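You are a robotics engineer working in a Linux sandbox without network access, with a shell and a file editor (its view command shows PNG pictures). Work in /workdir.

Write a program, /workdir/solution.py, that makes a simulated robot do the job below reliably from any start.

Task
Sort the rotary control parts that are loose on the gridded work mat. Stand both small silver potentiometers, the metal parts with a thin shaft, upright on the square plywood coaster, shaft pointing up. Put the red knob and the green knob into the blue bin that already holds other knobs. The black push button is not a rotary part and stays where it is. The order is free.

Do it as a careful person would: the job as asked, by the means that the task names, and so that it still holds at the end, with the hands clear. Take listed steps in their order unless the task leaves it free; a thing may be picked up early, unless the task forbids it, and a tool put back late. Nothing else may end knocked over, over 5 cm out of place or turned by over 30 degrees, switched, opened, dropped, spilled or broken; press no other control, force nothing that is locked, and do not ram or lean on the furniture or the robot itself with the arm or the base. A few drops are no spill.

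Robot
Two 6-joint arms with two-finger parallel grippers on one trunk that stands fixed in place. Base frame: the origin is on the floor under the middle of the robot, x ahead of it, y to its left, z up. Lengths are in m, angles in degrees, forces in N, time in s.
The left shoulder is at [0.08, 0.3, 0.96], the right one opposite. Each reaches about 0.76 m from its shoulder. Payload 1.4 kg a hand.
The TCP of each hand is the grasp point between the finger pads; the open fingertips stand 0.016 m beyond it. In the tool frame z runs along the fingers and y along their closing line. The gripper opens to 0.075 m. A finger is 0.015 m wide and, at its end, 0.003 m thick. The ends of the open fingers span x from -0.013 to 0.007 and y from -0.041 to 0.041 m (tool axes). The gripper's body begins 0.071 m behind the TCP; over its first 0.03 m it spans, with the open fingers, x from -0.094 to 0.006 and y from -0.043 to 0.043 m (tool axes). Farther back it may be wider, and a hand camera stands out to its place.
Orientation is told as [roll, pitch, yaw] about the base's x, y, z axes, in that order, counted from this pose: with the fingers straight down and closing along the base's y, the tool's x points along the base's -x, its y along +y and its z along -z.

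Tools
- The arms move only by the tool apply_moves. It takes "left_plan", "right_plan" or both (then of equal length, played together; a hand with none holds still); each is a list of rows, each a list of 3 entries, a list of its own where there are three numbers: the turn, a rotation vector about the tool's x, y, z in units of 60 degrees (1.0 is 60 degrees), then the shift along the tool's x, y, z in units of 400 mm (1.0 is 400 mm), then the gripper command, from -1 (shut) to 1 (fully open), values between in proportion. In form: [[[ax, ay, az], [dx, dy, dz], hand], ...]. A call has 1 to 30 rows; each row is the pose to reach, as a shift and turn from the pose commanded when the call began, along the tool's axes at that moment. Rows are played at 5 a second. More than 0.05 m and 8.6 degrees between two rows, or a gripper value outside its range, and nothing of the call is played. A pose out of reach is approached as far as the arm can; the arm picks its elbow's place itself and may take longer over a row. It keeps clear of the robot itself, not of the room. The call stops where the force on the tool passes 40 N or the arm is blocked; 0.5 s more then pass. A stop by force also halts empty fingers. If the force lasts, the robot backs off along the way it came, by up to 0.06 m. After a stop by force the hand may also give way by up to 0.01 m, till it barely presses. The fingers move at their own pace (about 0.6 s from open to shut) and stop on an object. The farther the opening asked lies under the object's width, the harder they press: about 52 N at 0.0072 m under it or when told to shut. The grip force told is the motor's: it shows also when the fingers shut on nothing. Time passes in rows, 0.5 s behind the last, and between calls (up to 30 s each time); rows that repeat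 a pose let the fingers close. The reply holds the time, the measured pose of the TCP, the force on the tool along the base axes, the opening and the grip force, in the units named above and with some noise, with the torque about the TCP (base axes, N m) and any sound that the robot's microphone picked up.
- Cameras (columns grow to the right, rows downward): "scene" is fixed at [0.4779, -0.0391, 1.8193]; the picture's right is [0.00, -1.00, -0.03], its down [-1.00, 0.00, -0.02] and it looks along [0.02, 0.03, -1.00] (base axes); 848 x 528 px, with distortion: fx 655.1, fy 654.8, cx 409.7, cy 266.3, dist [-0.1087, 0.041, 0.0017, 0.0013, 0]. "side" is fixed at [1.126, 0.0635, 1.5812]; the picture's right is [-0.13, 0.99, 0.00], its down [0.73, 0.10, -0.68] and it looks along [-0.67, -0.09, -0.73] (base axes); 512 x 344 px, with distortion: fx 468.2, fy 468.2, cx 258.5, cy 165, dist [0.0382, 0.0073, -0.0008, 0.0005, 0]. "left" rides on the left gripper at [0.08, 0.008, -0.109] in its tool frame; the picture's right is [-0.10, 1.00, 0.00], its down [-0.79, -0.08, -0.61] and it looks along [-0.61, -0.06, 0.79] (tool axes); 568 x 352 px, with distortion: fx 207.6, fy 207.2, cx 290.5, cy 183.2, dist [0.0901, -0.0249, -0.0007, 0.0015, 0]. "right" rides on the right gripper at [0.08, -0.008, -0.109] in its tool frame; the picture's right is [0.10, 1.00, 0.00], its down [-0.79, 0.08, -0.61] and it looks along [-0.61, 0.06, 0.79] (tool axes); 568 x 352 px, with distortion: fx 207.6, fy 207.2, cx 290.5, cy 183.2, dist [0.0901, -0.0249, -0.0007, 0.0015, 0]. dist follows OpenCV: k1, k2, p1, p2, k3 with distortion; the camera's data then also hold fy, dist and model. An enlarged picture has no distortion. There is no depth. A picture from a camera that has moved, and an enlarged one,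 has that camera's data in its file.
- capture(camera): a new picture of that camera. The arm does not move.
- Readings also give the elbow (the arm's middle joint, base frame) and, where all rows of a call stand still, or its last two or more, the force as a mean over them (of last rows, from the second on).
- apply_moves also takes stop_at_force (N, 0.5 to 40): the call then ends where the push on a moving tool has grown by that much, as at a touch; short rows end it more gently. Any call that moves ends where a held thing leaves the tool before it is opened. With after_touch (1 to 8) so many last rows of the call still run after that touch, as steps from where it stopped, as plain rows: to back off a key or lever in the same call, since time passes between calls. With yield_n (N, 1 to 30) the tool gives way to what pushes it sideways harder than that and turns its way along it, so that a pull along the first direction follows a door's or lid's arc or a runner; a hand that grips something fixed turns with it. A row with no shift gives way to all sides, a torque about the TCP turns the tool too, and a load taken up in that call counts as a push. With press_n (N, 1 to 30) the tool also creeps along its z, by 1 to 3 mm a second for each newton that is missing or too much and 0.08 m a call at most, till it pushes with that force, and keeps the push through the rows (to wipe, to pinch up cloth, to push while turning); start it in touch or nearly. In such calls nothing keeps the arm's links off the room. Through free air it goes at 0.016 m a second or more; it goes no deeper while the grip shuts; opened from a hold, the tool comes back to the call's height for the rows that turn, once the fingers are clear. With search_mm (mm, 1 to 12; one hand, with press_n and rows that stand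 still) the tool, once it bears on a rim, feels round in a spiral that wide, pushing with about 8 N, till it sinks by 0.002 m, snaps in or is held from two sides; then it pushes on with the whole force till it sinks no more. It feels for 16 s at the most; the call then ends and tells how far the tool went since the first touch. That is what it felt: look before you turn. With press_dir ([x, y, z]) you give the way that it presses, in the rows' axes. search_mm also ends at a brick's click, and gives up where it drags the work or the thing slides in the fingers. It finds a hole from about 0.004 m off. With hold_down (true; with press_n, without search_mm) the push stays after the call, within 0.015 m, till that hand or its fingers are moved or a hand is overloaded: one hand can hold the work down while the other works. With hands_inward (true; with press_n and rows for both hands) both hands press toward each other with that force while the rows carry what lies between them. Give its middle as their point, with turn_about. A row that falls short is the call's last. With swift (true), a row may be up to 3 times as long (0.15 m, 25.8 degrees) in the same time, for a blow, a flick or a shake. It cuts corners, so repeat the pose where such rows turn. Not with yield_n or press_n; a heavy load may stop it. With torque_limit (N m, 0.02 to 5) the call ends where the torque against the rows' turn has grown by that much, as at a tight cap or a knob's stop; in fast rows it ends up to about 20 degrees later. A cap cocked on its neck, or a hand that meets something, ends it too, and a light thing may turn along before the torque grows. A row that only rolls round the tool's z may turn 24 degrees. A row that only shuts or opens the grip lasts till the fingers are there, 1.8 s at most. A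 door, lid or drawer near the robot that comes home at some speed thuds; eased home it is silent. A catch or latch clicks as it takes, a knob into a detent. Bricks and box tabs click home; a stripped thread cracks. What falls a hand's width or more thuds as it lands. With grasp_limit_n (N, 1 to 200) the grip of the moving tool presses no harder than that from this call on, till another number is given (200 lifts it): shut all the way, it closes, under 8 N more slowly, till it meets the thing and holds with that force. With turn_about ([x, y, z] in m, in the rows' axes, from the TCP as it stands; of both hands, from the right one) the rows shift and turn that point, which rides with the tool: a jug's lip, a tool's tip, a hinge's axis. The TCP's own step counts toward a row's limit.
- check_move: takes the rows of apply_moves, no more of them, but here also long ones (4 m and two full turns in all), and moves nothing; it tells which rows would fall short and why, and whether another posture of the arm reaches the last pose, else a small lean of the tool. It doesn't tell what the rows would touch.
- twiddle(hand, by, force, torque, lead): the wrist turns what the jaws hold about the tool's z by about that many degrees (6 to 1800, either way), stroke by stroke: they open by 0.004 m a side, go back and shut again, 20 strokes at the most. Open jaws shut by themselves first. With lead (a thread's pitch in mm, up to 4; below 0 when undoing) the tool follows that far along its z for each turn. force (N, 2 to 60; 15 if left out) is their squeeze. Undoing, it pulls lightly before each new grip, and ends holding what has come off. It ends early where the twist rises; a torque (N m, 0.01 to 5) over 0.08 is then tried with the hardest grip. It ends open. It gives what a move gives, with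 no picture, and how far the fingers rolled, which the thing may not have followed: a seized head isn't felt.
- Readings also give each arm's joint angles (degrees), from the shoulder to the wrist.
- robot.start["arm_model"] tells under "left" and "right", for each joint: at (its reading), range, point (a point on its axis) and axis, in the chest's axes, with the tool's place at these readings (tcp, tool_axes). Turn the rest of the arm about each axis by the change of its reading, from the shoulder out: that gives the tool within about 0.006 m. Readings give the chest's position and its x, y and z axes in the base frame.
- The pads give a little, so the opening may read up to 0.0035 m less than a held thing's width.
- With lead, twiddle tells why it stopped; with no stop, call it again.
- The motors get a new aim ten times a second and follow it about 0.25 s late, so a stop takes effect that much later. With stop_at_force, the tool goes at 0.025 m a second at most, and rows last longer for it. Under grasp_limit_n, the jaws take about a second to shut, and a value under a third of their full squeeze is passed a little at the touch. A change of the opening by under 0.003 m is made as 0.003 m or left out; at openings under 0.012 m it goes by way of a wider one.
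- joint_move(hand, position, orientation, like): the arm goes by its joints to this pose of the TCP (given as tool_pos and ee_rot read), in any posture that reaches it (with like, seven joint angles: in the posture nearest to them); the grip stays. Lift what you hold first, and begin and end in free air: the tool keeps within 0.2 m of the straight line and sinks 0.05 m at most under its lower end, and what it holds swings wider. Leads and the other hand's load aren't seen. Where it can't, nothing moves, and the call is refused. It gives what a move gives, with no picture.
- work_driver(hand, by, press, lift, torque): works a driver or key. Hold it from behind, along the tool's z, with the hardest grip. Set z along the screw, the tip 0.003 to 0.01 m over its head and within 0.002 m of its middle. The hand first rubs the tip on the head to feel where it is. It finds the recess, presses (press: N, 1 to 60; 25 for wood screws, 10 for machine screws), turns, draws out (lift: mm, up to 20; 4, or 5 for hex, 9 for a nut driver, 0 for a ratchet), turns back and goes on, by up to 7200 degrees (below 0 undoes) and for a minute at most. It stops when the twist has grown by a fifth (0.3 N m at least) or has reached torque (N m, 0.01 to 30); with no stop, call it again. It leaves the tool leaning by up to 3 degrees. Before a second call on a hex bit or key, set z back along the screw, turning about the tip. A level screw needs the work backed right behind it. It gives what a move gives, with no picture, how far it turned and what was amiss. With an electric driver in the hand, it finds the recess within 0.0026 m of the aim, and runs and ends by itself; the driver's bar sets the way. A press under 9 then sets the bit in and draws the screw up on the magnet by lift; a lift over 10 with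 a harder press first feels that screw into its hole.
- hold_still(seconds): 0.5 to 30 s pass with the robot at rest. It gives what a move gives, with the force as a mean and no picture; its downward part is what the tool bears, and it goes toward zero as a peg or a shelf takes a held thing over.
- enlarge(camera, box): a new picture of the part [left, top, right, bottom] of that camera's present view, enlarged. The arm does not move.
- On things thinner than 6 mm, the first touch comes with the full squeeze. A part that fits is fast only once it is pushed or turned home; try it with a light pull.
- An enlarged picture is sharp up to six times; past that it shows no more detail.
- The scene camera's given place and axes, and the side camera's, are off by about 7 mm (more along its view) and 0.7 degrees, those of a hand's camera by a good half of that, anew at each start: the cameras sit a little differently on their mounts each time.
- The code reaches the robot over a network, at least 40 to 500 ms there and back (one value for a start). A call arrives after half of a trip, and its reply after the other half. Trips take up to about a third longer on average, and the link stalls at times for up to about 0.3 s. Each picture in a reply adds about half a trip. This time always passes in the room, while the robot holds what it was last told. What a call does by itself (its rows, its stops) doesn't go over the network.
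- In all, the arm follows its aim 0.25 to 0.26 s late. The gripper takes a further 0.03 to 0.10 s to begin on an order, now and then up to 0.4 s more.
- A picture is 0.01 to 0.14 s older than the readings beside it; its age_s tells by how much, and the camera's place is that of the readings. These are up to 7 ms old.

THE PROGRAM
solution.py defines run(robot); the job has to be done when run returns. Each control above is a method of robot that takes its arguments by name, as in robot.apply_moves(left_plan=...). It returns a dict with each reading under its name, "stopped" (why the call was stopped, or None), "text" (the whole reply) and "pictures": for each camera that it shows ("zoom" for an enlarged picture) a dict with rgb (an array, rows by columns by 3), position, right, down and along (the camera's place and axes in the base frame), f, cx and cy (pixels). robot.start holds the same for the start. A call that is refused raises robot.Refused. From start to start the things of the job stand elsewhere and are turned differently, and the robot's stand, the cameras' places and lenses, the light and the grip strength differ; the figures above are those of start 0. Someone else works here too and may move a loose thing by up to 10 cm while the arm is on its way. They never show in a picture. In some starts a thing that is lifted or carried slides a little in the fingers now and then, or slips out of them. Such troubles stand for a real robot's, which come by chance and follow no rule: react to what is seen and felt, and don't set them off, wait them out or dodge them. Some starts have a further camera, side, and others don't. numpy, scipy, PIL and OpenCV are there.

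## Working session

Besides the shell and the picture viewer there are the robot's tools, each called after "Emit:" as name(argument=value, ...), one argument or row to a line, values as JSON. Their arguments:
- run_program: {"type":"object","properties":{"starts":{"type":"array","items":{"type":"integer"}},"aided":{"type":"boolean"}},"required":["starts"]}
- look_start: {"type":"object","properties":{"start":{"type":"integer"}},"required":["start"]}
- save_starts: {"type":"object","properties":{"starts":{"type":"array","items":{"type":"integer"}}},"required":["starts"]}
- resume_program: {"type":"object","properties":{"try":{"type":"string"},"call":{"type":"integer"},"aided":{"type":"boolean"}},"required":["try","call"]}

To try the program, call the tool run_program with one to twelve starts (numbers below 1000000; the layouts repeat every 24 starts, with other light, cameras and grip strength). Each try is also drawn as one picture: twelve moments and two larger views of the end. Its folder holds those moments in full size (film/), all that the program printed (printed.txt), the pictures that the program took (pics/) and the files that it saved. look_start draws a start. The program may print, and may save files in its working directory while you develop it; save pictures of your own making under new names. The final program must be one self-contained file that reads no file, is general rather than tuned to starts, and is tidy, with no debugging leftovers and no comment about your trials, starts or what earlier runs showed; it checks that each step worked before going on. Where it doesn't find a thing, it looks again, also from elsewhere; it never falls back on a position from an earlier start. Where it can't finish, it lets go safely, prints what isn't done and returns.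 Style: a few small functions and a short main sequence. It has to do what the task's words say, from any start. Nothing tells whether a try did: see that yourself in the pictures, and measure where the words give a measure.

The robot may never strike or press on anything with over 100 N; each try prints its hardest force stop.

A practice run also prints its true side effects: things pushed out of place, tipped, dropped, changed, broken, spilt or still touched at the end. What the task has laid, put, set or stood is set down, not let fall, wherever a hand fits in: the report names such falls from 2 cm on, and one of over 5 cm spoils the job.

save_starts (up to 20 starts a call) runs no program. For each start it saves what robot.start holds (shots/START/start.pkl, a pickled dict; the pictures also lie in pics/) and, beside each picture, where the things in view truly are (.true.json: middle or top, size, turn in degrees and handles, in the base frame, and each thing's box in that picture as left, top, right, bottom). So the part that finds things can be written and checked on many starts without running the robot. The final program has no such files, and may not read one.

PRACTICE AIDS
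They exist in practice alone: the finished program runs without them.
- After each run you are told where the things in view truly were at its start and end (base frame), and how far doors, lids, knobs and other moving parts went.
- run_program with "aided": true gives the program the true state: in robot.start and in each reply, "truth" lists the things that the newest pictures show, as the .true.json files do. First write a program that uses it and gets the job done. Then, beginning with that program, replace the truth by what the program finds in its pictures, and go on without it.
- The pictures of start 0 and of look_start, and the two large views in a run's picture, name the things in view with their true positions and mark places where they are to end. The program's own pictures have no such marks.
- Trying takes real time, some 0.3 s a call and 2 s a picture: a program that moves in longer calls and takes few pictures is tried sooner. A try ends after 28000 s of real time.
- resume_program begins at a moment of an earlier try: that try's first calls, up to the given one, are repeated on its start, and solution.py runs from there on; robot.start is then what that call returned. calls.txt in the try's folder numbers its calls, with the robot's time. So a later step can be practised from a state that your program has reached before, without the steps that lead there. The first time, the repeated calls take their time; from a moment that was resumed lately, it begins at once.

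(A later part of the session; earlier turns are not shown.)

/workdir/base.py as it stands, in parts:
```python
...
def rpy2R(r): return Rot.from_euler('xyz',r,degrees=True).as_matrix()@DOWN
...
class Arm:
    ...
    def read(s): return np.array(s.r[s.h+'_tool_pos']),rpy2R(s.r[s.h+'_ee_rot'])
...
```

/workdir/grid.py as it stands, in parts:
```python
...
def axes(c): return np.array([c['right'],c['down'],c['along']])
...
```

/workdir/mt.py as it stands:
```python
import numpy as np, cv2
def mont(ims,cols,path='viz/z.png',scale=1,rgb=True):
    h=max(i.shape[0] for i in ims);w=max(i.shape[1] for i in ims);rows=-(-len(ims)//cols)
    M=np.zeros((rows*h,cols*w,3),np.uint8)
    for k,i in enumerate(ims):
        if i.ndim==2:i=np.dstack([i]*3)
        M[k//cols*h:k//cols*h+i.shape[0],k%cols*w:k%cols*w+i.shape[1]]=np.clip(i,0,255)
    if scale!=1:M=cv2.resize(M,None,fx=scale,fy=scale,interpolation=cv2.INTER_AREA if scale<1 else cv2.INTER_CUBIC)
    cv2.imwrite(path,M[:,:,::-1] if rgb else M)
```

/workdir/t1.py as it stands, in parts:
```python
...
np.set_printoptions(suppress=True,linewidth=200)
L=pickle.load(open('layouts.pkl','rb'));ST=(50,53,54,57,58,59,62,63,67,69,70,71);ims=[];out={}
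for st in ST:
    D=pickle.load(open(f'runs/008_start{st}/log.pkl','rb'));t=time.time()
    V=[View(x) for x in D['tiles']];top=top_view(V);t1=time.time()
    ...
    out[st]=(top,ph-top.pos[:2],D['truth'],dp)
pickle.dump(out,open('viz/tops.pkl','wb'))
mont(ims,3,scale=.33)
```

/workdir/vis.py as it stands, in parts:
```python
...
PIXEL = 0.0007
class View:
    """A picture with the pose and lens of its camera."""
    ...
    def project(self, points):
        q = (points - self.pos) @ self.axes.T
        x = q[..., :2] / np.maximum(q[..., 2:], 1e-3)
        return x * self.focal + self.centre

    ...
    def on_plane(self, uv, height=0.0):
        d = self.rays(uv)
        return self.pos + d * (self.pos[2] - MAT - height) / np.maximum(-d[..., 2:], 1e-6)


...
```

View /workdir/viz/z.png

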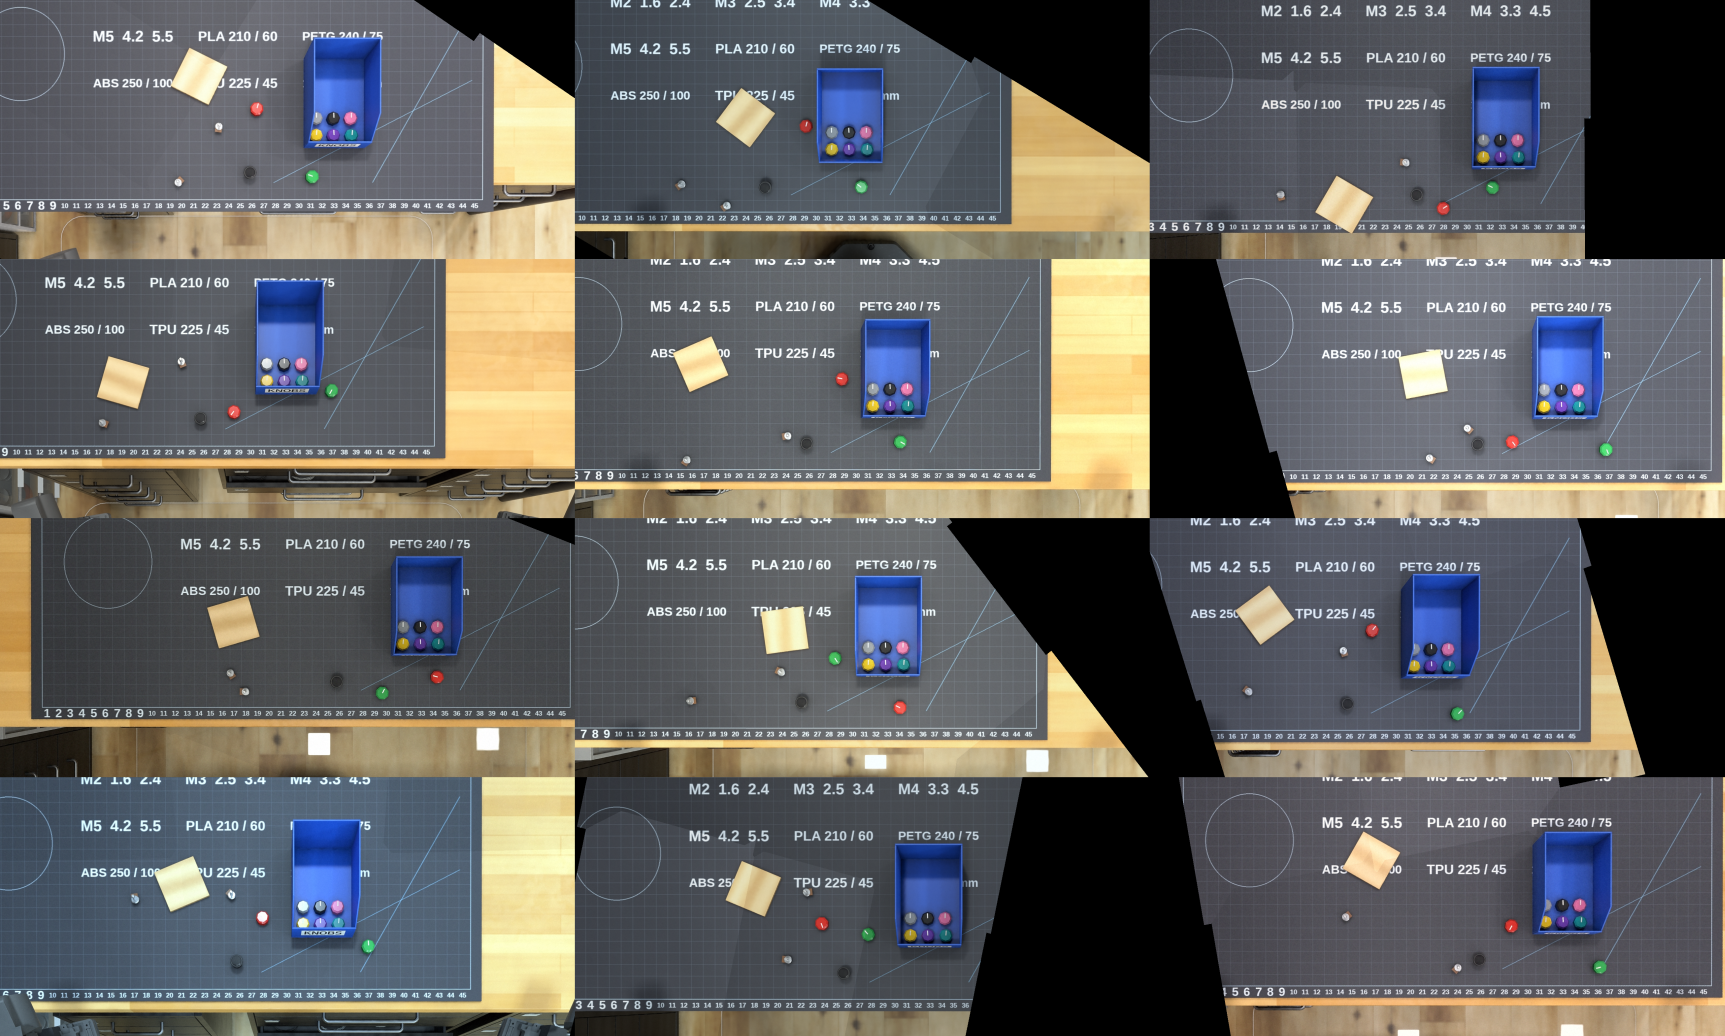

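```bash
cd /workdir; cat >> vis.py <<'E'


def ring(radius, height, n=24):
    a = np.arange(n) * 2 * np.pi / n
    return np.c_[radius * np.cos(a), radius * np.sin(a), np.full(n, height)]


def slab(profile, half_width):
    return np.array([(x, y, z) for x, z in profile for y in (-half_width, half_width)])


SHAPES = {
    'pot': [np.r_[ring(0.0085, 0), ring(0.0085, 0.007)], ring(0.0085, 0.007), np.r_[ring(0.003, 0.007), ring(0.003, 0.022)]],
    'knob': [np.r_[ring(0.0135, 0), ring(0.0135, 0.006), ring(0.0105, 0.012)]],
    'button': [ring(0.0135, 0.016), ring(0.0105, 0.02)],
    'coaster': [slab([(-0.045, 0), (-0.045, 0.005), (0.045, 0.005), (0.045, 0)], 0.045)],
    'bin': [slab([(-0.095, 0), (-0.095, 0.042), (-0.05, 0.09), (0.095, 0.09), (0.095, 0)], 0.065)],
}


def spin(yaw):
    return Rot.from_euler('z', yaw, degrees=True).as_matrix()


def contrast(view, uv, normals, gap):
    """How strongly the colour changes across an outline, from 0 to 1."""
    inner, outer = [cv2.remap(view.log, (uv + s * gap * normals).astype(np.float32), None, cv2.INTER_LINEAR,
                              borderMode=cv2.BORDER_REPLICATE) for s in (-1, 1)]
    return np.tanh(np.linalg.norm(inner - outer, axis=-1) / 0.6).mean(-1)


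def outline(view, parts):
    """Points along the silhouettes of convex parts, and their normals in the picture."""
    points, normals = [], []
    for part in parts:
        uv = view.project(part)
        hull = cv2.convexHull(uv.astype(np.float32), returnPoints=False)[:, 0]
        hull = np.r_[hull, hull[0]]
        sides = np.diff(uv[hull], axis=0)
        lengths = np.linalg.norm(sides, axis=1)
        run = np.r_[0, lengths.cumsum()]
        t = np.interp(np.linspace(0, run[-1], int(np.clip(run[-1] / 1.5, 8, 100)), endpoint=False), run, np.arange(len(run)))
        i = t.astype(int)
        points.append(part[hull[i]] + (t - i)[:, None] * (part[hull[i + 1]] - part[hull[i]]))
        normals.append(sides[i, ::-1] * [1, -1] / lengths[i, None])
    return np.vstack(points), np.vstack(normals)


def match(view, kind, pos, yaw, span, turn=0):
    view.log = np.log(view.rgb + 15)
    for span, turn, gap in ((span, turn, 1.2 + span * 80), (span / 4, turn / 10, 1.2)):
        shifts = np.mgrid[-10:11, -10:11, 0:1].reshape(3, -1).T * span / 10
        trials = []
        for a in yaw + np.unique(np.linspace(-turn, turn, 21)):
            points, normals = outline(view, [part @ spin(a).T + pos for part in SHAPES[kind]])
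            scores = contrast(view, view.project(points + shifts[:, None]), normals, gap)
            trials.append((scores.max(), a, scores.argmax()))
        score, yaw, i = max(trials)
        pos = pos + shifts[i]
    return pos, yaw, score


def spots(top, mask, inner, outer, height, count):
    """The places where a disc lies on the mask and a ring round it does not, best first."""
    n = int(1.2 * outer / PIXEL)
    r = np.hypot(*np.mgrid[-n:n + 1, -n:n + 1]) * PIXEL
    disc, band = r < inner, (r > outer) & (r < 1.2 * outer)
    score = cv2.filter2D(np.clip(mask, 0, 1).astype(np.float32), -1, disc / disc.sum() - band / band.sum())
    found = []
    for _ in range(count):
        _, best, _, uv = cv2.minMaxLoc(score)
        cv2.circle(score, uv, int(2 * inner / PIXEL), 0, -1)
        found.append((best, top.on_plane(uv, height) - [0, 0, height]))
    return found


def colours(top):
    small = cv2.resize(top.rgb, None, fx=1 / 8, fy=1 / 8, interpolation=cv2.INTER_AREA)
    mat = np.median(small[small.min(2) > 0], axis=0)
    r, g, b = (cv2.GaussianBlur(top.rgb, (0, 0), 0.8) / mat + 0.1).transpose(2, 0, 1)
    light = (r + g + b) / 3
    local = light / cv2.resize(ndi.median_filter(small.mean(2) / mat.mean() + 0.1, 11), light.shape[::-1])
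    tint = np.maximum(np.maximum(r, g), b) / np.minimum(np.minimum(r, g), b)
    return dict(blue=b > 1.4 * np.maximum(r, g), red=r > 1.7 * np.maximum(g, b), green=g > 1.35 * np.maximum(r, b),
                wood=(light > 1.6) & (r > b), silver=np.clip(4 * (np.maximum(local, light) - 1.1), 0, 1) * (tint < 1.2), dark=5 * (0.95 - local),
                brown=(r > 1.15 * b) & (r > 1.08 * g) & (r < 1.6 * g))
E
cat > t2.py <<'E'
from vis import *
import pickle,time
from mt import mont
np.set_printoptions(suppress=True,linewidth=200,legacy='1.25')
L=pickle.load(open('layouts.pkl','rb'));ims=[]
for st,(top,ph,tr,dp) in pickle.load(open('viz/tops.pkl','rb')).items():
    l=L[st%24];t=time.time();M=colours(top);o=[]
    def rep(name,kind,mask,a,b,h,n,true,span,turn=0):
        s=[]
        for sc,p in spots(top,M[mask],a,b,h,n):
            q,yaw,e=match(top,kind,p,0,span,turn);d=min((q[:2]+dp-x for x in true),key=np.linalg.norm)*1e3
            s.append(f"{sc:.2f}/{e:.2f}"+(f"({d[0]:.1f},{d[1]:.1f})" if np.hypot(*d)<25 else '(-)')+(f"y{yaw:.0f}" if turn else ''))
        o.append(name+' '+' '.join(s))
    rep('bin','bin','blue',.06,.12,.045,1,[l['bin']],.03,30)
    rep('co','coaster','wood',.042,.066,.005,2,[l['co']],.012,45)
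    rep('R','knob','red',.013,.017,.009,2,l['knobs'],.005)
    rep('G','knob','green',.013,.017,.009,2,l['knobs'],.005)
    rep('\n    pot','pot','silver',.008,.0115,.007,5,l['pots'],.004)
    rep('btn','button','dark',.012,.02,.018,3,[l['btn']],.008)
    print(st,' | '.join(o),round(time.time()-t,1))
E
python t2.py
```

```text
50 bin 0.91/0.63(-1.1,0.8)y-0 | co 0.95/0.84(-0.1,-0.2)y-27 0.62/0.32(-)y-35 | R 0.92/0.81(0.7,-0.1) 0.00/0.27(-) | G 0.96/0.74(0.5,0.1) 0.00/0.10(-) | 
    pot 0.94/0.65(-0.2,-0.1) 0.94/0.64(0.2,-0.5) 0.90/0.39(-) 0.77/0.48(-) 0.76/0.53(-) | btn 0.95/0.78(-) 0.88/0.61(-0.0,0.2) 0.85/0.18(-) 1.3
53 bin 0.90/0.88(0.0,1.0)y0 | co 0.96/0.92(0.1,0.1)y-37 0.62/0.33(-)y-32 | R 0.95/0.82(0.0,0.8) 0.00/0.24(-) | G 0.93/0.67(-1.0,0.7) 0.00/0.22(-) | 
    pot 0.98/0.73(0.6,-0.6) 0.94/0.80(0.9,-0.1) 0.77/0.53(-) 0.73/0.64(-) 0.72/0.67(-) | btn 0.89/0.61(0.2,0.2) 0.88/0.91(-) 0.83/0.22(-) 1.2
54 bin 0.93/0.72(-0.3,0.8)y0 | co 0.84/0.90(0.5,-0.4)y-30 0.64/0.48(-)y0 | R 0.95/0.82(0.4,0.3) 0.00/0.10(-) | G 0.95/0.75(0.5,0.3) 0.00/0.25(-) | 
    pot 0.92/0.68(0.7,-1.3) 0.90/0.67(0.2,-0.2) 0.79/0.51(-) 0.76/0.37(-) 0.76/0.50(-) | btn 0.91/0.86(-) 0.86/0.63(-0.1,0.3) 0.70/0.17(-) 1.2
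57 bin 0.91/0.65(-0.4,1.0)y-0 | co 1.00/0.88(0.1,-0.3)y-16 0.72/0.38(-)y0 | R 0.94/0.84(0.5,0.4) 0.00/0.33(-) | G 0.95/0.72(0.7,0.8) 0.00/0.44(-) | 
    pot 1.00/0.54(-) 0.98/0.75(-0.3,0.2) 0.92/0.67(-0.1,-0.7) 0.76/0.50(-) 0.75/0.55(-) | btn 0.89/0.66(-0.1,0.2) 0.85/0.44(-) 0.82/0.28(-) 1.2
58 bin 0.92/0.71(-0.5,0.9)y0 | co 0.98/0.93(-0.1,-0.3)y23 0.47/0.30(-)y0 | R 0.94/0.82(0.3,0.5) 0.00/0.47(-) | G 0.95/0.73(0.0,0.6) 0.00/0.27(-) | 
    pot 0.94/0.70(0.5,-1.3) 0.93/0.73(-0.4,0.1) 0.82/0.33(-) 0.75/0.70(-) 0.74/0.53(-) | btn 0.92/0.87(-) 0.89/0.67(0.3,0.2) 0.85/0.30(-) 1.1
59 bin 0.93/0.67(-0.6,0.8)y0 | co 0.95/0.87(-0.1,-0.2)y11 0.43/0.26(-)y0 | R 0.94/0.82(0.3,0.2) 0.01/0.54(-) | G 0.96/0.81(0.4,0.6) 0.00/0.21(-) | 
    pot 0.91/0.60(0.4,-0.4) 0.91/0.56(-0.7,-0.2) 0.79/0.41(-) 0.75/0.18(-) 0.74/0.46(-) | btn 0.93/0.81(-) 0.88/0.71(0.2,0.3) 0.76/0.13(-) 1.2
62 bin 0.92/0.77(-0.3,0.6)y0 | co 0.99/0.95(0.1,-0.1)y16 0.68/0.28(-)y0 | R 0.95/0.86(0.2,0.5) 0.00/0.22(-) | G 0.95/0.77(0.2,0.2) 0.00/0.16(-) | 
    pot 0.97/0.77(0.7,-0.9) 0.93/0.70(0.9,-0.8) 0.77/0.39(-) 0.74/0.55(-) 0.74/0.59(-) | btn 0.90/0.83(-) 0.88/0.69(-0.1,0.4) 0.88/0.36(-) 1.1
63 bin 0.92/0.79(-0.7,0.9)y0 | co 0.97/0.88(0.2,0.3)y8 0.62/0.33(-)y37 | R 0.94/0.81(0.1,0.6) 0.00/0.11(-) | G 0.95/0.73(0.5,0.7) 0.00/0.22(-) | 
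    pot 0.95/0.71(0.1,-0.5) 0.87/0.71(0.6,-1.1) 0.84/0.46(-) 0.76/0.46(-) 0.73/0.64(-) | btn 0.91/0.62(-0.3,0.2) 0.90/0.90(-) 0.84/0.27(-) 1.1
67 bin 0.92/0.69(-0.9,1.0)y0 | co 0.96/0.95(-0.1,-0.2)y36 0.61/0.34(-)y16 | R 0.95/0.86(0.5,-0.1) 0.00/0.49(-) | G 0.96/0.77(0.2,0.1) 0.00/0.21(-) | 
    pot 0.97/0.71(-0.1,-0.8) 0.96/0.73(-0.1,0.3) 0.76/0.53(-) 0.76/0.37(-) 0.74/0.42(-) | btn 0.92/0.59(0.4,0.3) 0.91/0.78(-) 0.80/0.30(-) 1.0
69 bin 0.92/0.67(-1.0,0.8)y0 | co 0.97/0.90(-0.2,-0.2)y22 0.47/0.44(-)y0 | R 0.40/0.85(0.1,0.3) 0.00/0.22(12.1,-21.9) | G 0.95/0.70(0.5,0.6) 0.00/0.19(-) | 
    pot 0.91/0.52(-) 0.91/0.68(-0.9,-0.8) 0.86/0.42(-) 0.71/0.34(-) 0.70/0.48(-) | btn 0.84/0.29(-) 0.77/0.59(-0.6,-0.0) 0.75/0.24(-) 1.0
70 bin 0.93/0.83(0.2,0.1)y0 | co 0.99/0.86(-0.2,-0.1)y-23 0.70/0.38(-)y0 | R 0.95/0.86(0.3,0.6) 0.00/0.20(-) | G 0.95/0.72(0.4,0.7) 0.00/0.65(-) | 
    pot 0.99/0.74(0.1,-0.6) 0.87/0.67(0.1,0.0) 0.80/0.47(-) 0.79/0.51(-) 0.79/0.54(-) | btn 0.92/0.88(-) 0.88/0.60(-0.2,0.4) 0.73/0.40(-) 1.2
71 bin 0.91/0.66(-0.5,0.7)y0 | co 0.96/0.93(0.0,-0.3)y-30 0.39/0.27(-)y-0 | R 0.95/0.84(0.3,0.1) 0.00/0.57(-) | G 0.95/0.77(0.5,-0.0) 0.00/0.21(-) | 
    pot 0.93/0.67(0.0,0.0) 0.93/0.69(-0.0,-0.7) 0.78/0.70(-) 0.75/0.59(-) 0.73/0.60(-) | btn 0.92/0.73(-) 0.92/0.62(0.2,0.3) 0.76/0.43(-) 1.2
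```

```bash
cd /workdir; cat > t3.py <<'E'
from vis import *
import pickle,time
from mt import mont
np.set_printoptions(suppress=True,linewidth=200,legacy='1.25')
ST=(50,53,54,57,58,59,62,63,67,69,70,71);F=[]
for st in ST:
    D=pickle.load(open(f'runs/008_start{st}/log.pkl','rb'))
    for h in('left','right'):
        pair=[]
        for x in D[h]:
            p,R=x['read'];v=View(x['fing']);v.pos=R.T@(v.pos-p);v.axes=v.axes@R;v.log=np.log(v.rgb+15);v.g=cv2.GaussianBlur(v.log.mean(2),(0,0),1.0);pair.append((v,x['w']))
        F.append((st,h,pair))
print(F[0][2][0][0].pos,F[2][2][0][0].pos,F[1][2][0][0].pos)
def poly(m,w,s,inner):
    P=np.array([(7,m[0],-30),(7,m[1],m[2]),(7,m[3],12),(5,m[4],m[5]),(5,0,m[5])]+([(m[6],0,5),(m[7],0,-10)] if inner else []))*1e-3
    return (P+[0,w/2,0])*[1,s,1]
def samples(m,w):
    P=[];T=[]
    for s in(-1,1):
        Q=poly(m,w,s,w>.05)
        for a,b,n in zip(Q,Q[1:],(14,14,3,5,8,8)):
            t=(np.arange(n)+.5)/n;P+=list(a+t[:,None]*(b-a));T+=[(b-a)*s]*n
    return np.array(P),np.array(T)
def edges(v,w,m,d,rng):
    P,T=samples(m,w);uv=v.project(P+d);t=v.project(P+d+T*.01)-uv;n=t[:,::-1]*[1,-1];n/=np.linalg.norm(n,axis=1,keepdims=True);n*=SG
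    k=np.arange(-rng,rng+.1,.25);q=uv[:,None]+k[:,None]*n[:,None]
    g=np.tanh((cv2.remap(v.g,(q+n[:,None]).astype('f4'),None,1,borderMode=1)-cv2.remap(v.g,(q-n[:,None]).astype('f4'),None,1,borderMode=1))/.5)
    return uv+k[g.argmax(1)][:,None]*n,n,g.max(1),g[:,len(k)//2]
m=np.array([17,9,-13,4,2.5,15,-12,-30.]);SG=1
v,w=F[2][2][0];P,T=samples(m,w);uv=v.project(P);t=v.project(P+T*.01)-uv;n=t[:,::-1]*[1,-1];SG=1 if n[3,0]<0 else -1
ds=np.zeros((len(F),3))
for rng in(25,16,10,6,4,3,3):
    E=[[edges(v,w,m,d,rng) for v,w in f[2]] for f,d in zip(F,ds)]
    def res(m,d,f,e):return np.concatenate([((v.project(samples(m,w)[0]+d)-x[0])*x[1]).sum(1)*(x[2]>.05) for (v,w),x in zip(f[2],e)])
    for i in range(len(F)):ds[i]=least_squares(lambda d:res(m,d*1e-3,F[i],E[i]),ds[i]*1e3,loss='cauchy',f_scale=max(1,rng/5)).x*1e-3
    if rng<12:
        m0=m.copy();r=least_squares(lambda x:np.r_[np.concatenate([res(x[:8],d+x[8:]*1e-3,f,e) for d,f,e in zip(ds,F,E)]),(ds.mean(0)*1e3+x[8:])*30],np.r_[m,0,0,0],loss='cauchy',max_nfev=6);m=r.x[:8];ds+=r.x[8:]*1e-3
    print(rng,m.round(2),ds.mean(0)*1e3,np.median(np.abs(np.concatenate([res(m,d,f,e) for d,f,e in zip(ds,F,E)]))))
for f,d in zip(F,ds):print(f[0],f[1],(d*1e3).round(1),end=' | ')
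pickle.dump((m,ds),open('viz/fing.pkl','wb'))
ims=[]
for i in(2,7,13):
    for v,w in F[i][2]:
        im=cv2.resize(np.clip(v.rgb*1.8,0,255).astype('u1'),None,fx=1.5,fy=1.5)
        for p in v.project(samples(m,w)[0]+ds[i]):cv2.circle(im,tuple(((p+.5)*1.5-.5).round().astype(int)),1,(255,255,0),-1)
        ims.append(im[60:400])
mont(ims,2)
E
python t3.py
```

```text
[ 0.08055971  0.00772674 -0.10950548] [ 0.07976133  0.00819351 -0.10944979] [ 0.07987468 -0.00772555 -0.10990506]
25 [ 17.    9.  -13.    4.    2.5  15.  -12.  -30. ] [-2.06153238 -0.06345128  0.30436709] 4.183688482140122
16 [ 17.    9.  -13.    4.    2.5  15.  -12.  -30. ] [-2.48850213 -0.25925799  0.25257268] 2.611651467683565
10 [ 15.29   8.05 -12.63   3.43  15.82  14.95 -13.52 -20.14] [-1.9467014  -0.2995756   1.44300414] 1.209033384076319
6 [ 14.89   7.77 -12.91   3.26 -18.16  13.84 -12.78 -22.29] [-1.84225056 -0.3817546   2.17592462] 0.6005262831956081
4 [ 14.15   7.7  -14.56   2.93   0.34  12.24 -11.33 -21.83] [-1.76894211 -0.41571375  3.8453594 ] 0.43142738700382555
3 [ 13.75   7.71 -15.56   2.75  -0.52  11.57 -10.44 -21.29] [-1.74789417 -0.40963078  4.77452544] 0.43054592452329976
3 [ 13.45   7.73 -16.33   2.61  -0.48  11.02  -9.71 -20.99] [-1.76022425 -0.43890463  5.45600778] 0.37772528399948385
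50 left [-1.1 -0.2  1.7] | 50 right [-2.   0.9  4.4] | 53 left [-3.4  2.1 12.7] | 53 right [-9.5  0.5 12.6] | 54 left [-2.2  0.8  6.5] | 54 right [ 7.  -0.1 -4.1] | 57 left [-2.3 -1.2  8. ] | 57 right [ 2.6 -3.  -3. ] | 58 left [-5.5 -1.9  2.4] | 58 right [-2.2  3.4  3.3] | 59 left [-1.4  1.3  0.3] | 59 right [-2.9  0.6 13.6] | 62 left [-4.5 -2.7  6.5] | 62 right [-3.3 -1.8 12.7] | 63 left [-8.6  0.9  8.7] | 63 right [ 8.6 -4.6 -1.6] | 67 left [2.5 2.2 4.3] | 67 right [-2.3  0.3  5.7] | 69 left [-5.1 -2.   3.1] | 69 right [-1.9 -4.3 12.2] | 70 left [1.2 2.5 4.2] | 70 right [-2.   2.2  7.4] | 71 left [ 0.7 -3.5  5.2] | 71 right [-4.6 -3.   4.2] | 
```

View /workdir/viz/z.png

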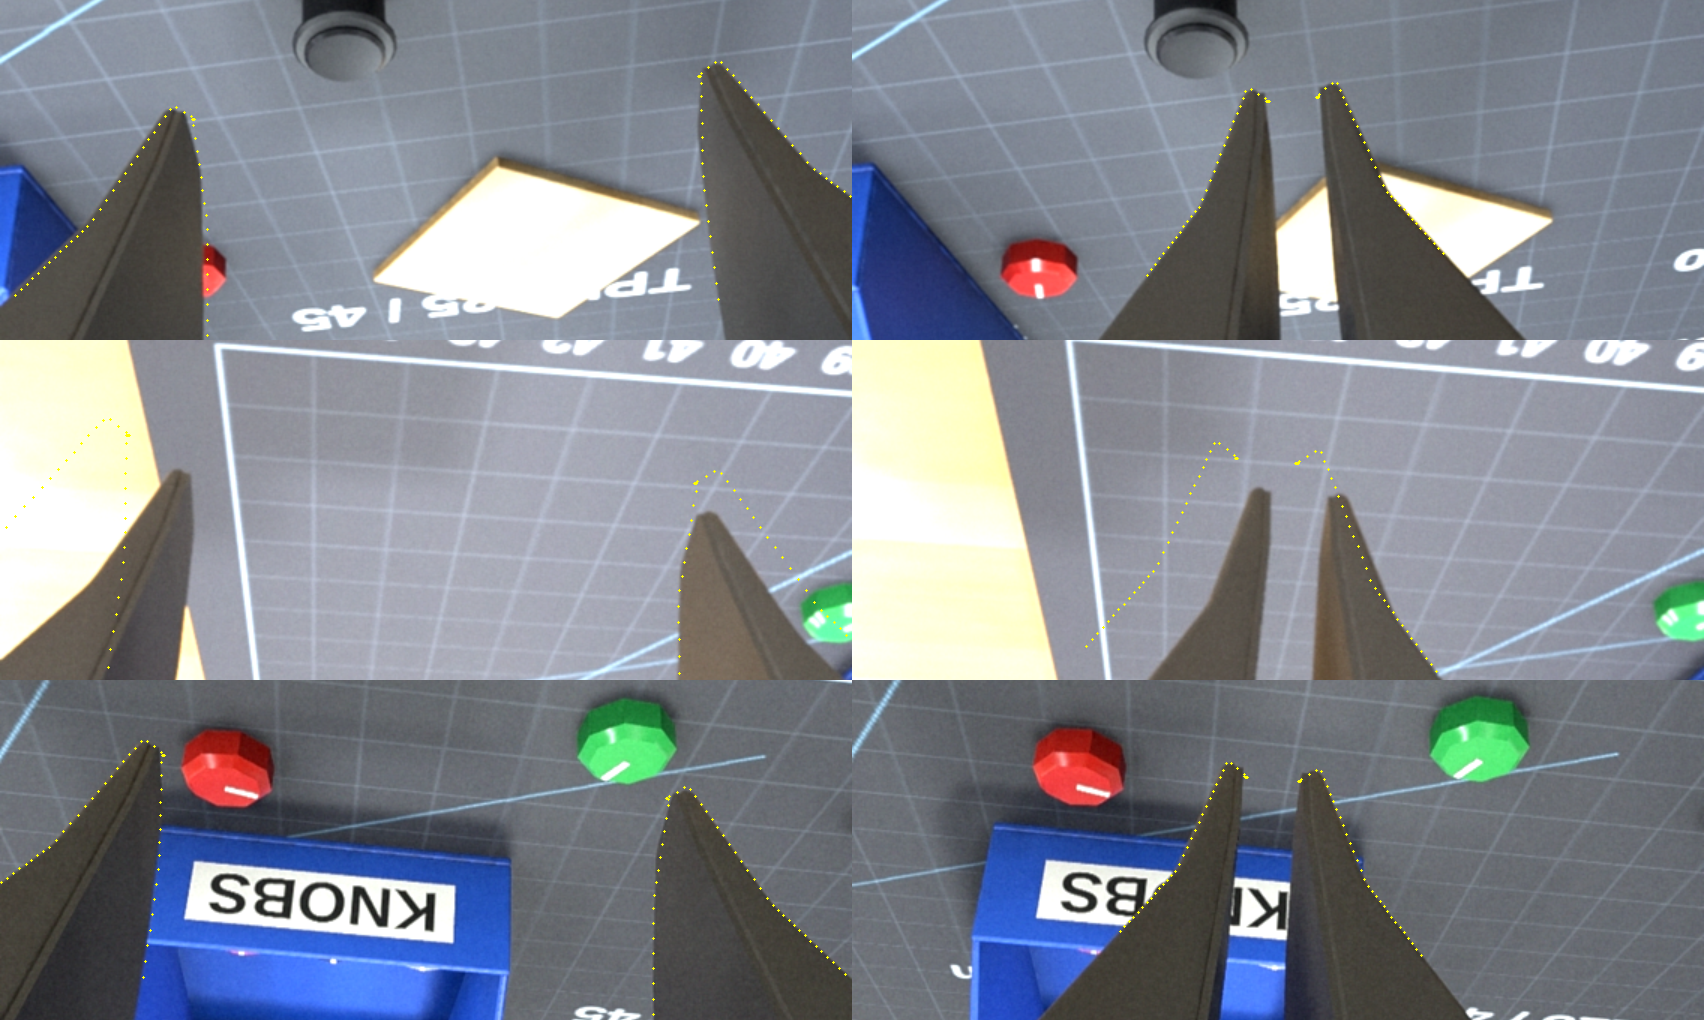

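```bash
cd /workdir; python - <<'E'
from base import *
np.set_printoptions(suppress=True,linewidth=200)
for h in('left','right'):
  o=[]
  for i in range(0,40):
    s=pickle.load(open(f'shots/{i}/start.pkl','rb'));c=s['pictures'][h];R=rpy2R(s[h+'_ee_rot'])
    o.append(np.r_[R.T@(np.array(c['position'])-s[h+'_tool_pos'])*1e3,R.T@c['along'],R.T@c['right'],c['f'],c['cx'],c['cy']])
  o=np.array(o);print(o.mean(0).round(4),'\n',o.std(0).round(4))
  m=[pickle.load(open(f'shots/{i}/start.pkl','rb'))['chest position'] for i in range(40)]
print(np.mean(m,0),np.std(m,0))
E
```

```text
[  80.1451    7.847  -109.3472   -0.6093   -0.0596    0.7907   -0.0976    0.9952   -0.0002  207.6     290.5     183.2   ] 
 [0.5547 0.3429 0.3923 0.0008 0.0011 0.0006 0.0011 0.0001 0.0011 0.     0.     0.    ]
[  80.2072   -7.848  -110.0968   -0.6095    0.0599    0.7905    0.0975    0.9952   -0.0002  207.6     290.5     183.2   ] 
 [0.3442 0.2389 0.1991 0.0008 0.0011 0.0006 0.0011 0.0001 0.0011 0.     0.     0.    ]
[-0.000005  -0.000015   0.9600075] [0.00008646 0.0001038  0.00008482]
```

```bash
cd /workdir; python - <<'E'
import re
s=open('t3.py').read()
a=s.index('def poly');b=s.index('def samples')
s=s[:a]+'''def poly(m,w,s,inner):
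    P=np.array([(m[4],m[0],-30),(m[4],m[1],m[2]),(m[4],m[3],m[5]-1.5),(m[4],m[3]-1,m[5]),(m[4]-1.5,0,m[5])]+([(m[6],0,5),(m[7],0,-10)] if inner else []))*1e-3
    return (P+[0,w/2,0])*[1,s,1]
'''+s[b:]
s=s.replace("(14,14,3,5,8,8)","(14,14,3,4,8,8)")
a=s.index('m=np.array([17');b=s.index("for f,d in zip(F,ds):print")
s=s[:a]+'''m=np.array([15,8,-12.7,3,5.5,14.5,-13,-26.]);SG=1
v,w=F[2][2][0];P,T=samples(m,w);uv=v.project(P);t=v.project(P+T*.01)-uv;n=t[:,::-1]*[1,-1];SG=1 if n[3,0]<0 else -1
def brute(pair,m):
    d=np.zeros(3)
    for span,gap in(([.008,.008,.016],3),([.0015,.0015,.003],1.5)):
        G=d+(np.mgrid[-10:11,-10:11,-6:7].reshape(3,-1).T/[10,10,6]*span)@pair[0][0].axes;sc=0
        for v,w in pair:
            P,T=samples(m,w);uv=v.project(P);t=v.project(P+T*.01)-uv;n=t[:,::-1]*[1,-1];n/=np.linalg.norm(n,axis=1,keepdims=True)
            sc=sc+contrast(v,v.project(P+G[:,None]),n,gap)
        d=G[sc.argmax()]
    return d
ds=np.array([brute(f[2],m) for f in F])
for rng in(8,6,4,3,3,3):
    E=[[edges(v,w,m,d,rng) for v,w in f[2]] for f,d in zip(F,ds)]
    def res(m,d,f,e):return np.concatenate([((v.project(samples(m,w)[0]+d)-x[0])*x[1]).sum(1)*(x[2]>.05) for (v,w),x in zip(f[2],e)])
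    for i in range(len(F)):ds[i]=least_squares(lambda d:res(m,d*1e-3,F[i],E[i]),ds[i]*1e3,loss='cauchy',f_scale=max(1,rng/5)).x*1e-3
    mean=ds.mean(0);ds-=mean
    m=least_squares(lambda x:np.concatenate([res(x,d,f,e) for d,f,e in zip(ds,F,E)]),m,loss='cauchy',f_scale=1.5,max_nfev=10).x
    print(rng,m.round(2),mean*1e3,np.median(np.abs(np.concatenate([res(m,d,f,e) for d,f,e in zip(ds,F,E)]))))
print('std in cam axes',np.array([f[2][0][0].axes@d for f,d in zip(F,ds)]).std(0)*1e3)
e=np.array([f[2][0][0].axes@(brute(f[2][:1],m)-d) for f,d in zip(F,ds)])*1e3;print('open only',e.mean(0),e.std(0),np.abs(e).max(0))
e=np.array([f[2][0][0].axes@(brute(f[2],m)-d) for f,d in zip(F,ds)])*1e3;print('both',e.mean(0),e.std(0),np.abs(e).max(0))
'''+s[b:]
open('t3.py','w').write(s)
E
python t3.py
```

```text
[ 0.08055971  0.00772674 -0.10950548] [ 0.07976133  0.00819351 -0.10944979] [ 0.07987468 -0.00772555 -0.10990506]
8 [ 16.53   8.47 -10.4    3.51   3.57  17.55 -16.41 -25.06] [-1.95598568 -0.7254213   2.54377228] 2.418431806581024
6 [ 16.66   8.6  -10.59   3.52   3.48  17.57 -15.43 -25.4 ] [-0.74635229 -0.70680705  0.31895176] 2.1489061602556774
4 [ 16.79   8.68 -10.57   3.52   3.39  17.66 -15.06 -24.86] [-0.62270552 -0.554812    0.47204028] 1.4755059266741828
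3 [ 16.93   8.83 -10.57   3.52   3.25  17.89 -14.37 -24.64] [-0.40924838 -0.4127819   0.22983664] 1.0019903453573564
3 [ 17.03   8.93 -10.61   3.51   3.16  18.01 -14.13 -24.58] [-0.44984192 -0.38513093  0.29833937] 1.0152716108585138
3 [ 17.06   8.89 -10.43   3.56   3.14  18.06 -13.92 -24.36] [-0.43773492 -0.37955035  0.29481622] 0.9578582681838559
std in cam axes [2.89896667 3.1112215  4.95983956]
open only [-0.74393414 -0.54077766  2.58303894] [0.23110279 0.46992288 1.07135686] [1.30167847 1.38409273 4.56544103]
both [-0.73143467  0.74256713  1.00669984] [0.29590599 0.58841403 1.63457361] [1.45193417 1.92223532 3.89872278]
50 left [ 1.7  0.4 -2.9] | 50 right [ 1.7  1.9 -1.7] | 53 left [-0.   2.4  6.5] | 53 right [-6.5  1.2  7. ] | 54 left [0.6 1.5 1.7] | 54 right [-5.6 -3.  -1.6] | 57 left [ 0.5 -0.5  3.9] | 57 right [-8.2  3.4  1.9] | 58 left [-2.8 -1.2 -2.3] | 58 right [ 1.3  4.2 -3.1] | 59 left [ 1.9  2.1 -5.3] | 59 right [-5.1  1.4  1.1] | 62 left [ 2.2 -5.7  5.5] | 62 right [ 0.1 -1.1  6.3] | 63 left [-5.8  1.3  3.8] | 63 right [12.6 -3.4 -8. ] | 67 left [ 5.4  3.  -0.5] | 67 right [ 1.3  1.  -1.6] | 69 left [-2.5 -1.5 -0.9] | 69 right [ 1.6 -5.2 -4.5] | 70 left [ 4.7  3.5 -1.5] | 70 right [1.4 3.  1.3] | 71 left [ 0.6 -6.6 -2.3] | 71 right [-1.1 -2.1 -2.7] | 
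```

```bash
cd /workdir; cat > t4.py <<'E'
exec(open('t3.py').read().split('m=np.array([15')[0])
m=np.array([16,8.3,-12,3.3,4.5,16,-13,-26.]);SG=1
v,w=F[2][2][0];P,T=samples(m,w);uv=v.project(P);t=v.project(P+T*.01)-uv;n=t[:,::-1]*[1,-1];SG=1 if n[3,0]<0 else -1
def brute(v,w,m):
    d=np.zeros(3);P,T=samples(m,w);h=len(P)//2
    tips=np.array([[.005,-w/2,.016],[.005,w/2,.016]])
    for span,gap in((.012,3),(.002,1.5),(.001,1.5)):
        G=np.mgrid[-20:21,-20:21].reshape(2,-1).T/20*span@v.axes[:2];seen=[];ss=[]
        for k in(0,1):
            p,t=P[k*h:k*h+h]+d,T[k*h:k*h+h];t=v.project(p+t*.01)-v.project(p);n=t[:,::-1]*[1,-1];n/=np.linalg.norm(n,axis=1,keepdims=True)
            sc=contrast(v,v.project(p+G[:,None]),n,gap);seen.append(v.project(tips[k]+d+G[sc.argmax()]));ss.append(sc.max())
        r=least_squares(lambda x:(v.project(tips+x)-seen).ravel(),d);d=r.x
    return d,ss,np.abs(r.fun).max()
ds=np.array([np.r_[brute(*f[2][0],m)[0],0] for f in F])
def mv(v,P,d):return Rot.from_rotvec(v.axes[2]*d[3]*10).apply(P)+d[:3]
def edges(v,w,m,d,rng):
    P,T=samples(m,w);uv=v.project(mv(v,P,d));t=v.project(mv(v,P+T*.01,d))-uv;n=t[:,::-1]*[1,-1];n/=np.linalg.norm(n,axis=1,keepdims=True);n*=SG
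    k=np.arange(-rng,rng+.1,.25);q=uv[:,None]+k[:,None]*n[:,None]
    g=cv2.remap(v.g,(q+n[:,None]).astype('f4'),None,1,borderMode=1)-cv2.remap(v.g,(q-n[:,None]).astype('f4'),None,1,borderMode=1)
    return uv+k[g.argmax(1)][:,None]*n,n,g.max(1)
for rng in(8,6,4,3,3,3):
    E=[[edges(v,w,m,d,rng) for v,w in f[2]] for f,d in zip(F,ds)]
    def res(m,d,f,e):return np.concatenate([((v.project(mv(v,samples(m,w)[0],d))-x[0])*x[1]).sum(1)*(x[2]>.05) for (v,w),x in zip(f[2],e)])
    for i in range(len(F)):ds[i]=least_squares(lambda d:res(m,d*1e-3,F[i],E[i]),ds[i]*1e3,loss='cauchy',f_scale=max(1,rng/5)).x*1e-3
    mean=ds.mean(0)*[1,0,1,0];ds-=mean
    m=least_squares(lambda x:np.concatenate([res(x,d,f,e) for d,f,e in zip(ds,F,E)]),m,loss='cauchy',f_scale=1.5,max_nfev=10).x
    print(rng,m.round(2),mean*1e3,np.median(np.abs(np.concatenate([res(m,d,f,e) for d,f,e in zip(ds,F,E)]))))
print('std in cam axes',np.array([f[2][0][0].axes@d[:3] for f,d in zip(F,ds)]).std(0)*1e3,'roll',np.degrees(ds[:,3]*10).std())
B=[brute(*f[2][0],m) for f in F]
e=np.array([f[2][0][0].axes@(b[0]-d[:3]) for f,d,b in zip(F,ds,B)])*1e3;print('open only',e.mean(0),e.std(0),np.abs(e).max(0))
print(np.array([[*b[1],b[2]] for b in B]).T.round(2))
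pickle.dump((m,ds),open('viz/fing.pkl','wb'))
E
python t4.py
```

```text
[ 0.08055971  0.00772674 -0.10950548] [ 0.07976133  0.00819351 -0.10944979] [ 0.07987468 -0.00772555 -0.10990506]
8 [ 15.92   7.75 -10.35   3.03   3.68  17.38 -18.96 -27.11] [-1.43942558 -0.          1.7384661  -0.        ] 0.5737266119201965
6 [ 15.71   7.69 -10.66   2.95   3.84  17.2  -18.07 -27.15] [ 0.07878909 -0.         -0.24170132 -0.        ] 0.44524484019717936
4 [ 15.69   7.68 -10.66   2.93   3.86  17.18 -18.13 -27.05] [-0.00207172 -0.          0.00406131 -0.        ] 0.4261382284726247
3 [ 15.68   7.67 -10.68   2.93   3.86  17.17 -18.11 -27.03] [-0.00032287 -0.          0.0037892  -0.        ] 0.4427260943037603
3 [ 15.69   7.68 -10.68   2.93   3.86  17.18 -18.11 -27.01] [-0.00650536 -0.          0.01926228 -0.        ] 0.46009131357587063
3 [ 15.68   7.67 -10.67   2.93   3.86  17.18 -18.11 -27.02] [-0.00541912 -0.          0.01455407 -0.        ] 0.46281780420882596
std in cam axes [2.92329759 3.05192851 4.8481976 ] roll 0.27952593361744543
open only [ 0.05252837 -0.02835995  0.08542551] [0.18993205 0.2361292  0.50533661] [0.3872672  0.48709969 1.25022753]
[[0.71 0.68 0.71 0.87 0.71 0.67 0.69 0.84 0.73 0.68 0.74 0.56 0.68 0.62 0.81 0.6  0.68 0.75 0.73 0.6  0.74 0.72 0.66 0.56]
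 [0.64 0.6  0.61 0.7  0.59 0.83 0.71 0.62 0.72 0.53 0.58 0.71 0.73 0.66 0.55 0.62 0.57 0.6  0.66 0.72 0.63 0.7  0.7  0.71]
 [0.74 0.11 0.37 0.24 1.22 0.35 1.43 1.04 0.83 0.74 1.51 0.84 0.96 0.36 0.23 0.92 1.   0.38 0.49 0.02 0.5  0.23 1.25 0.01]]
```

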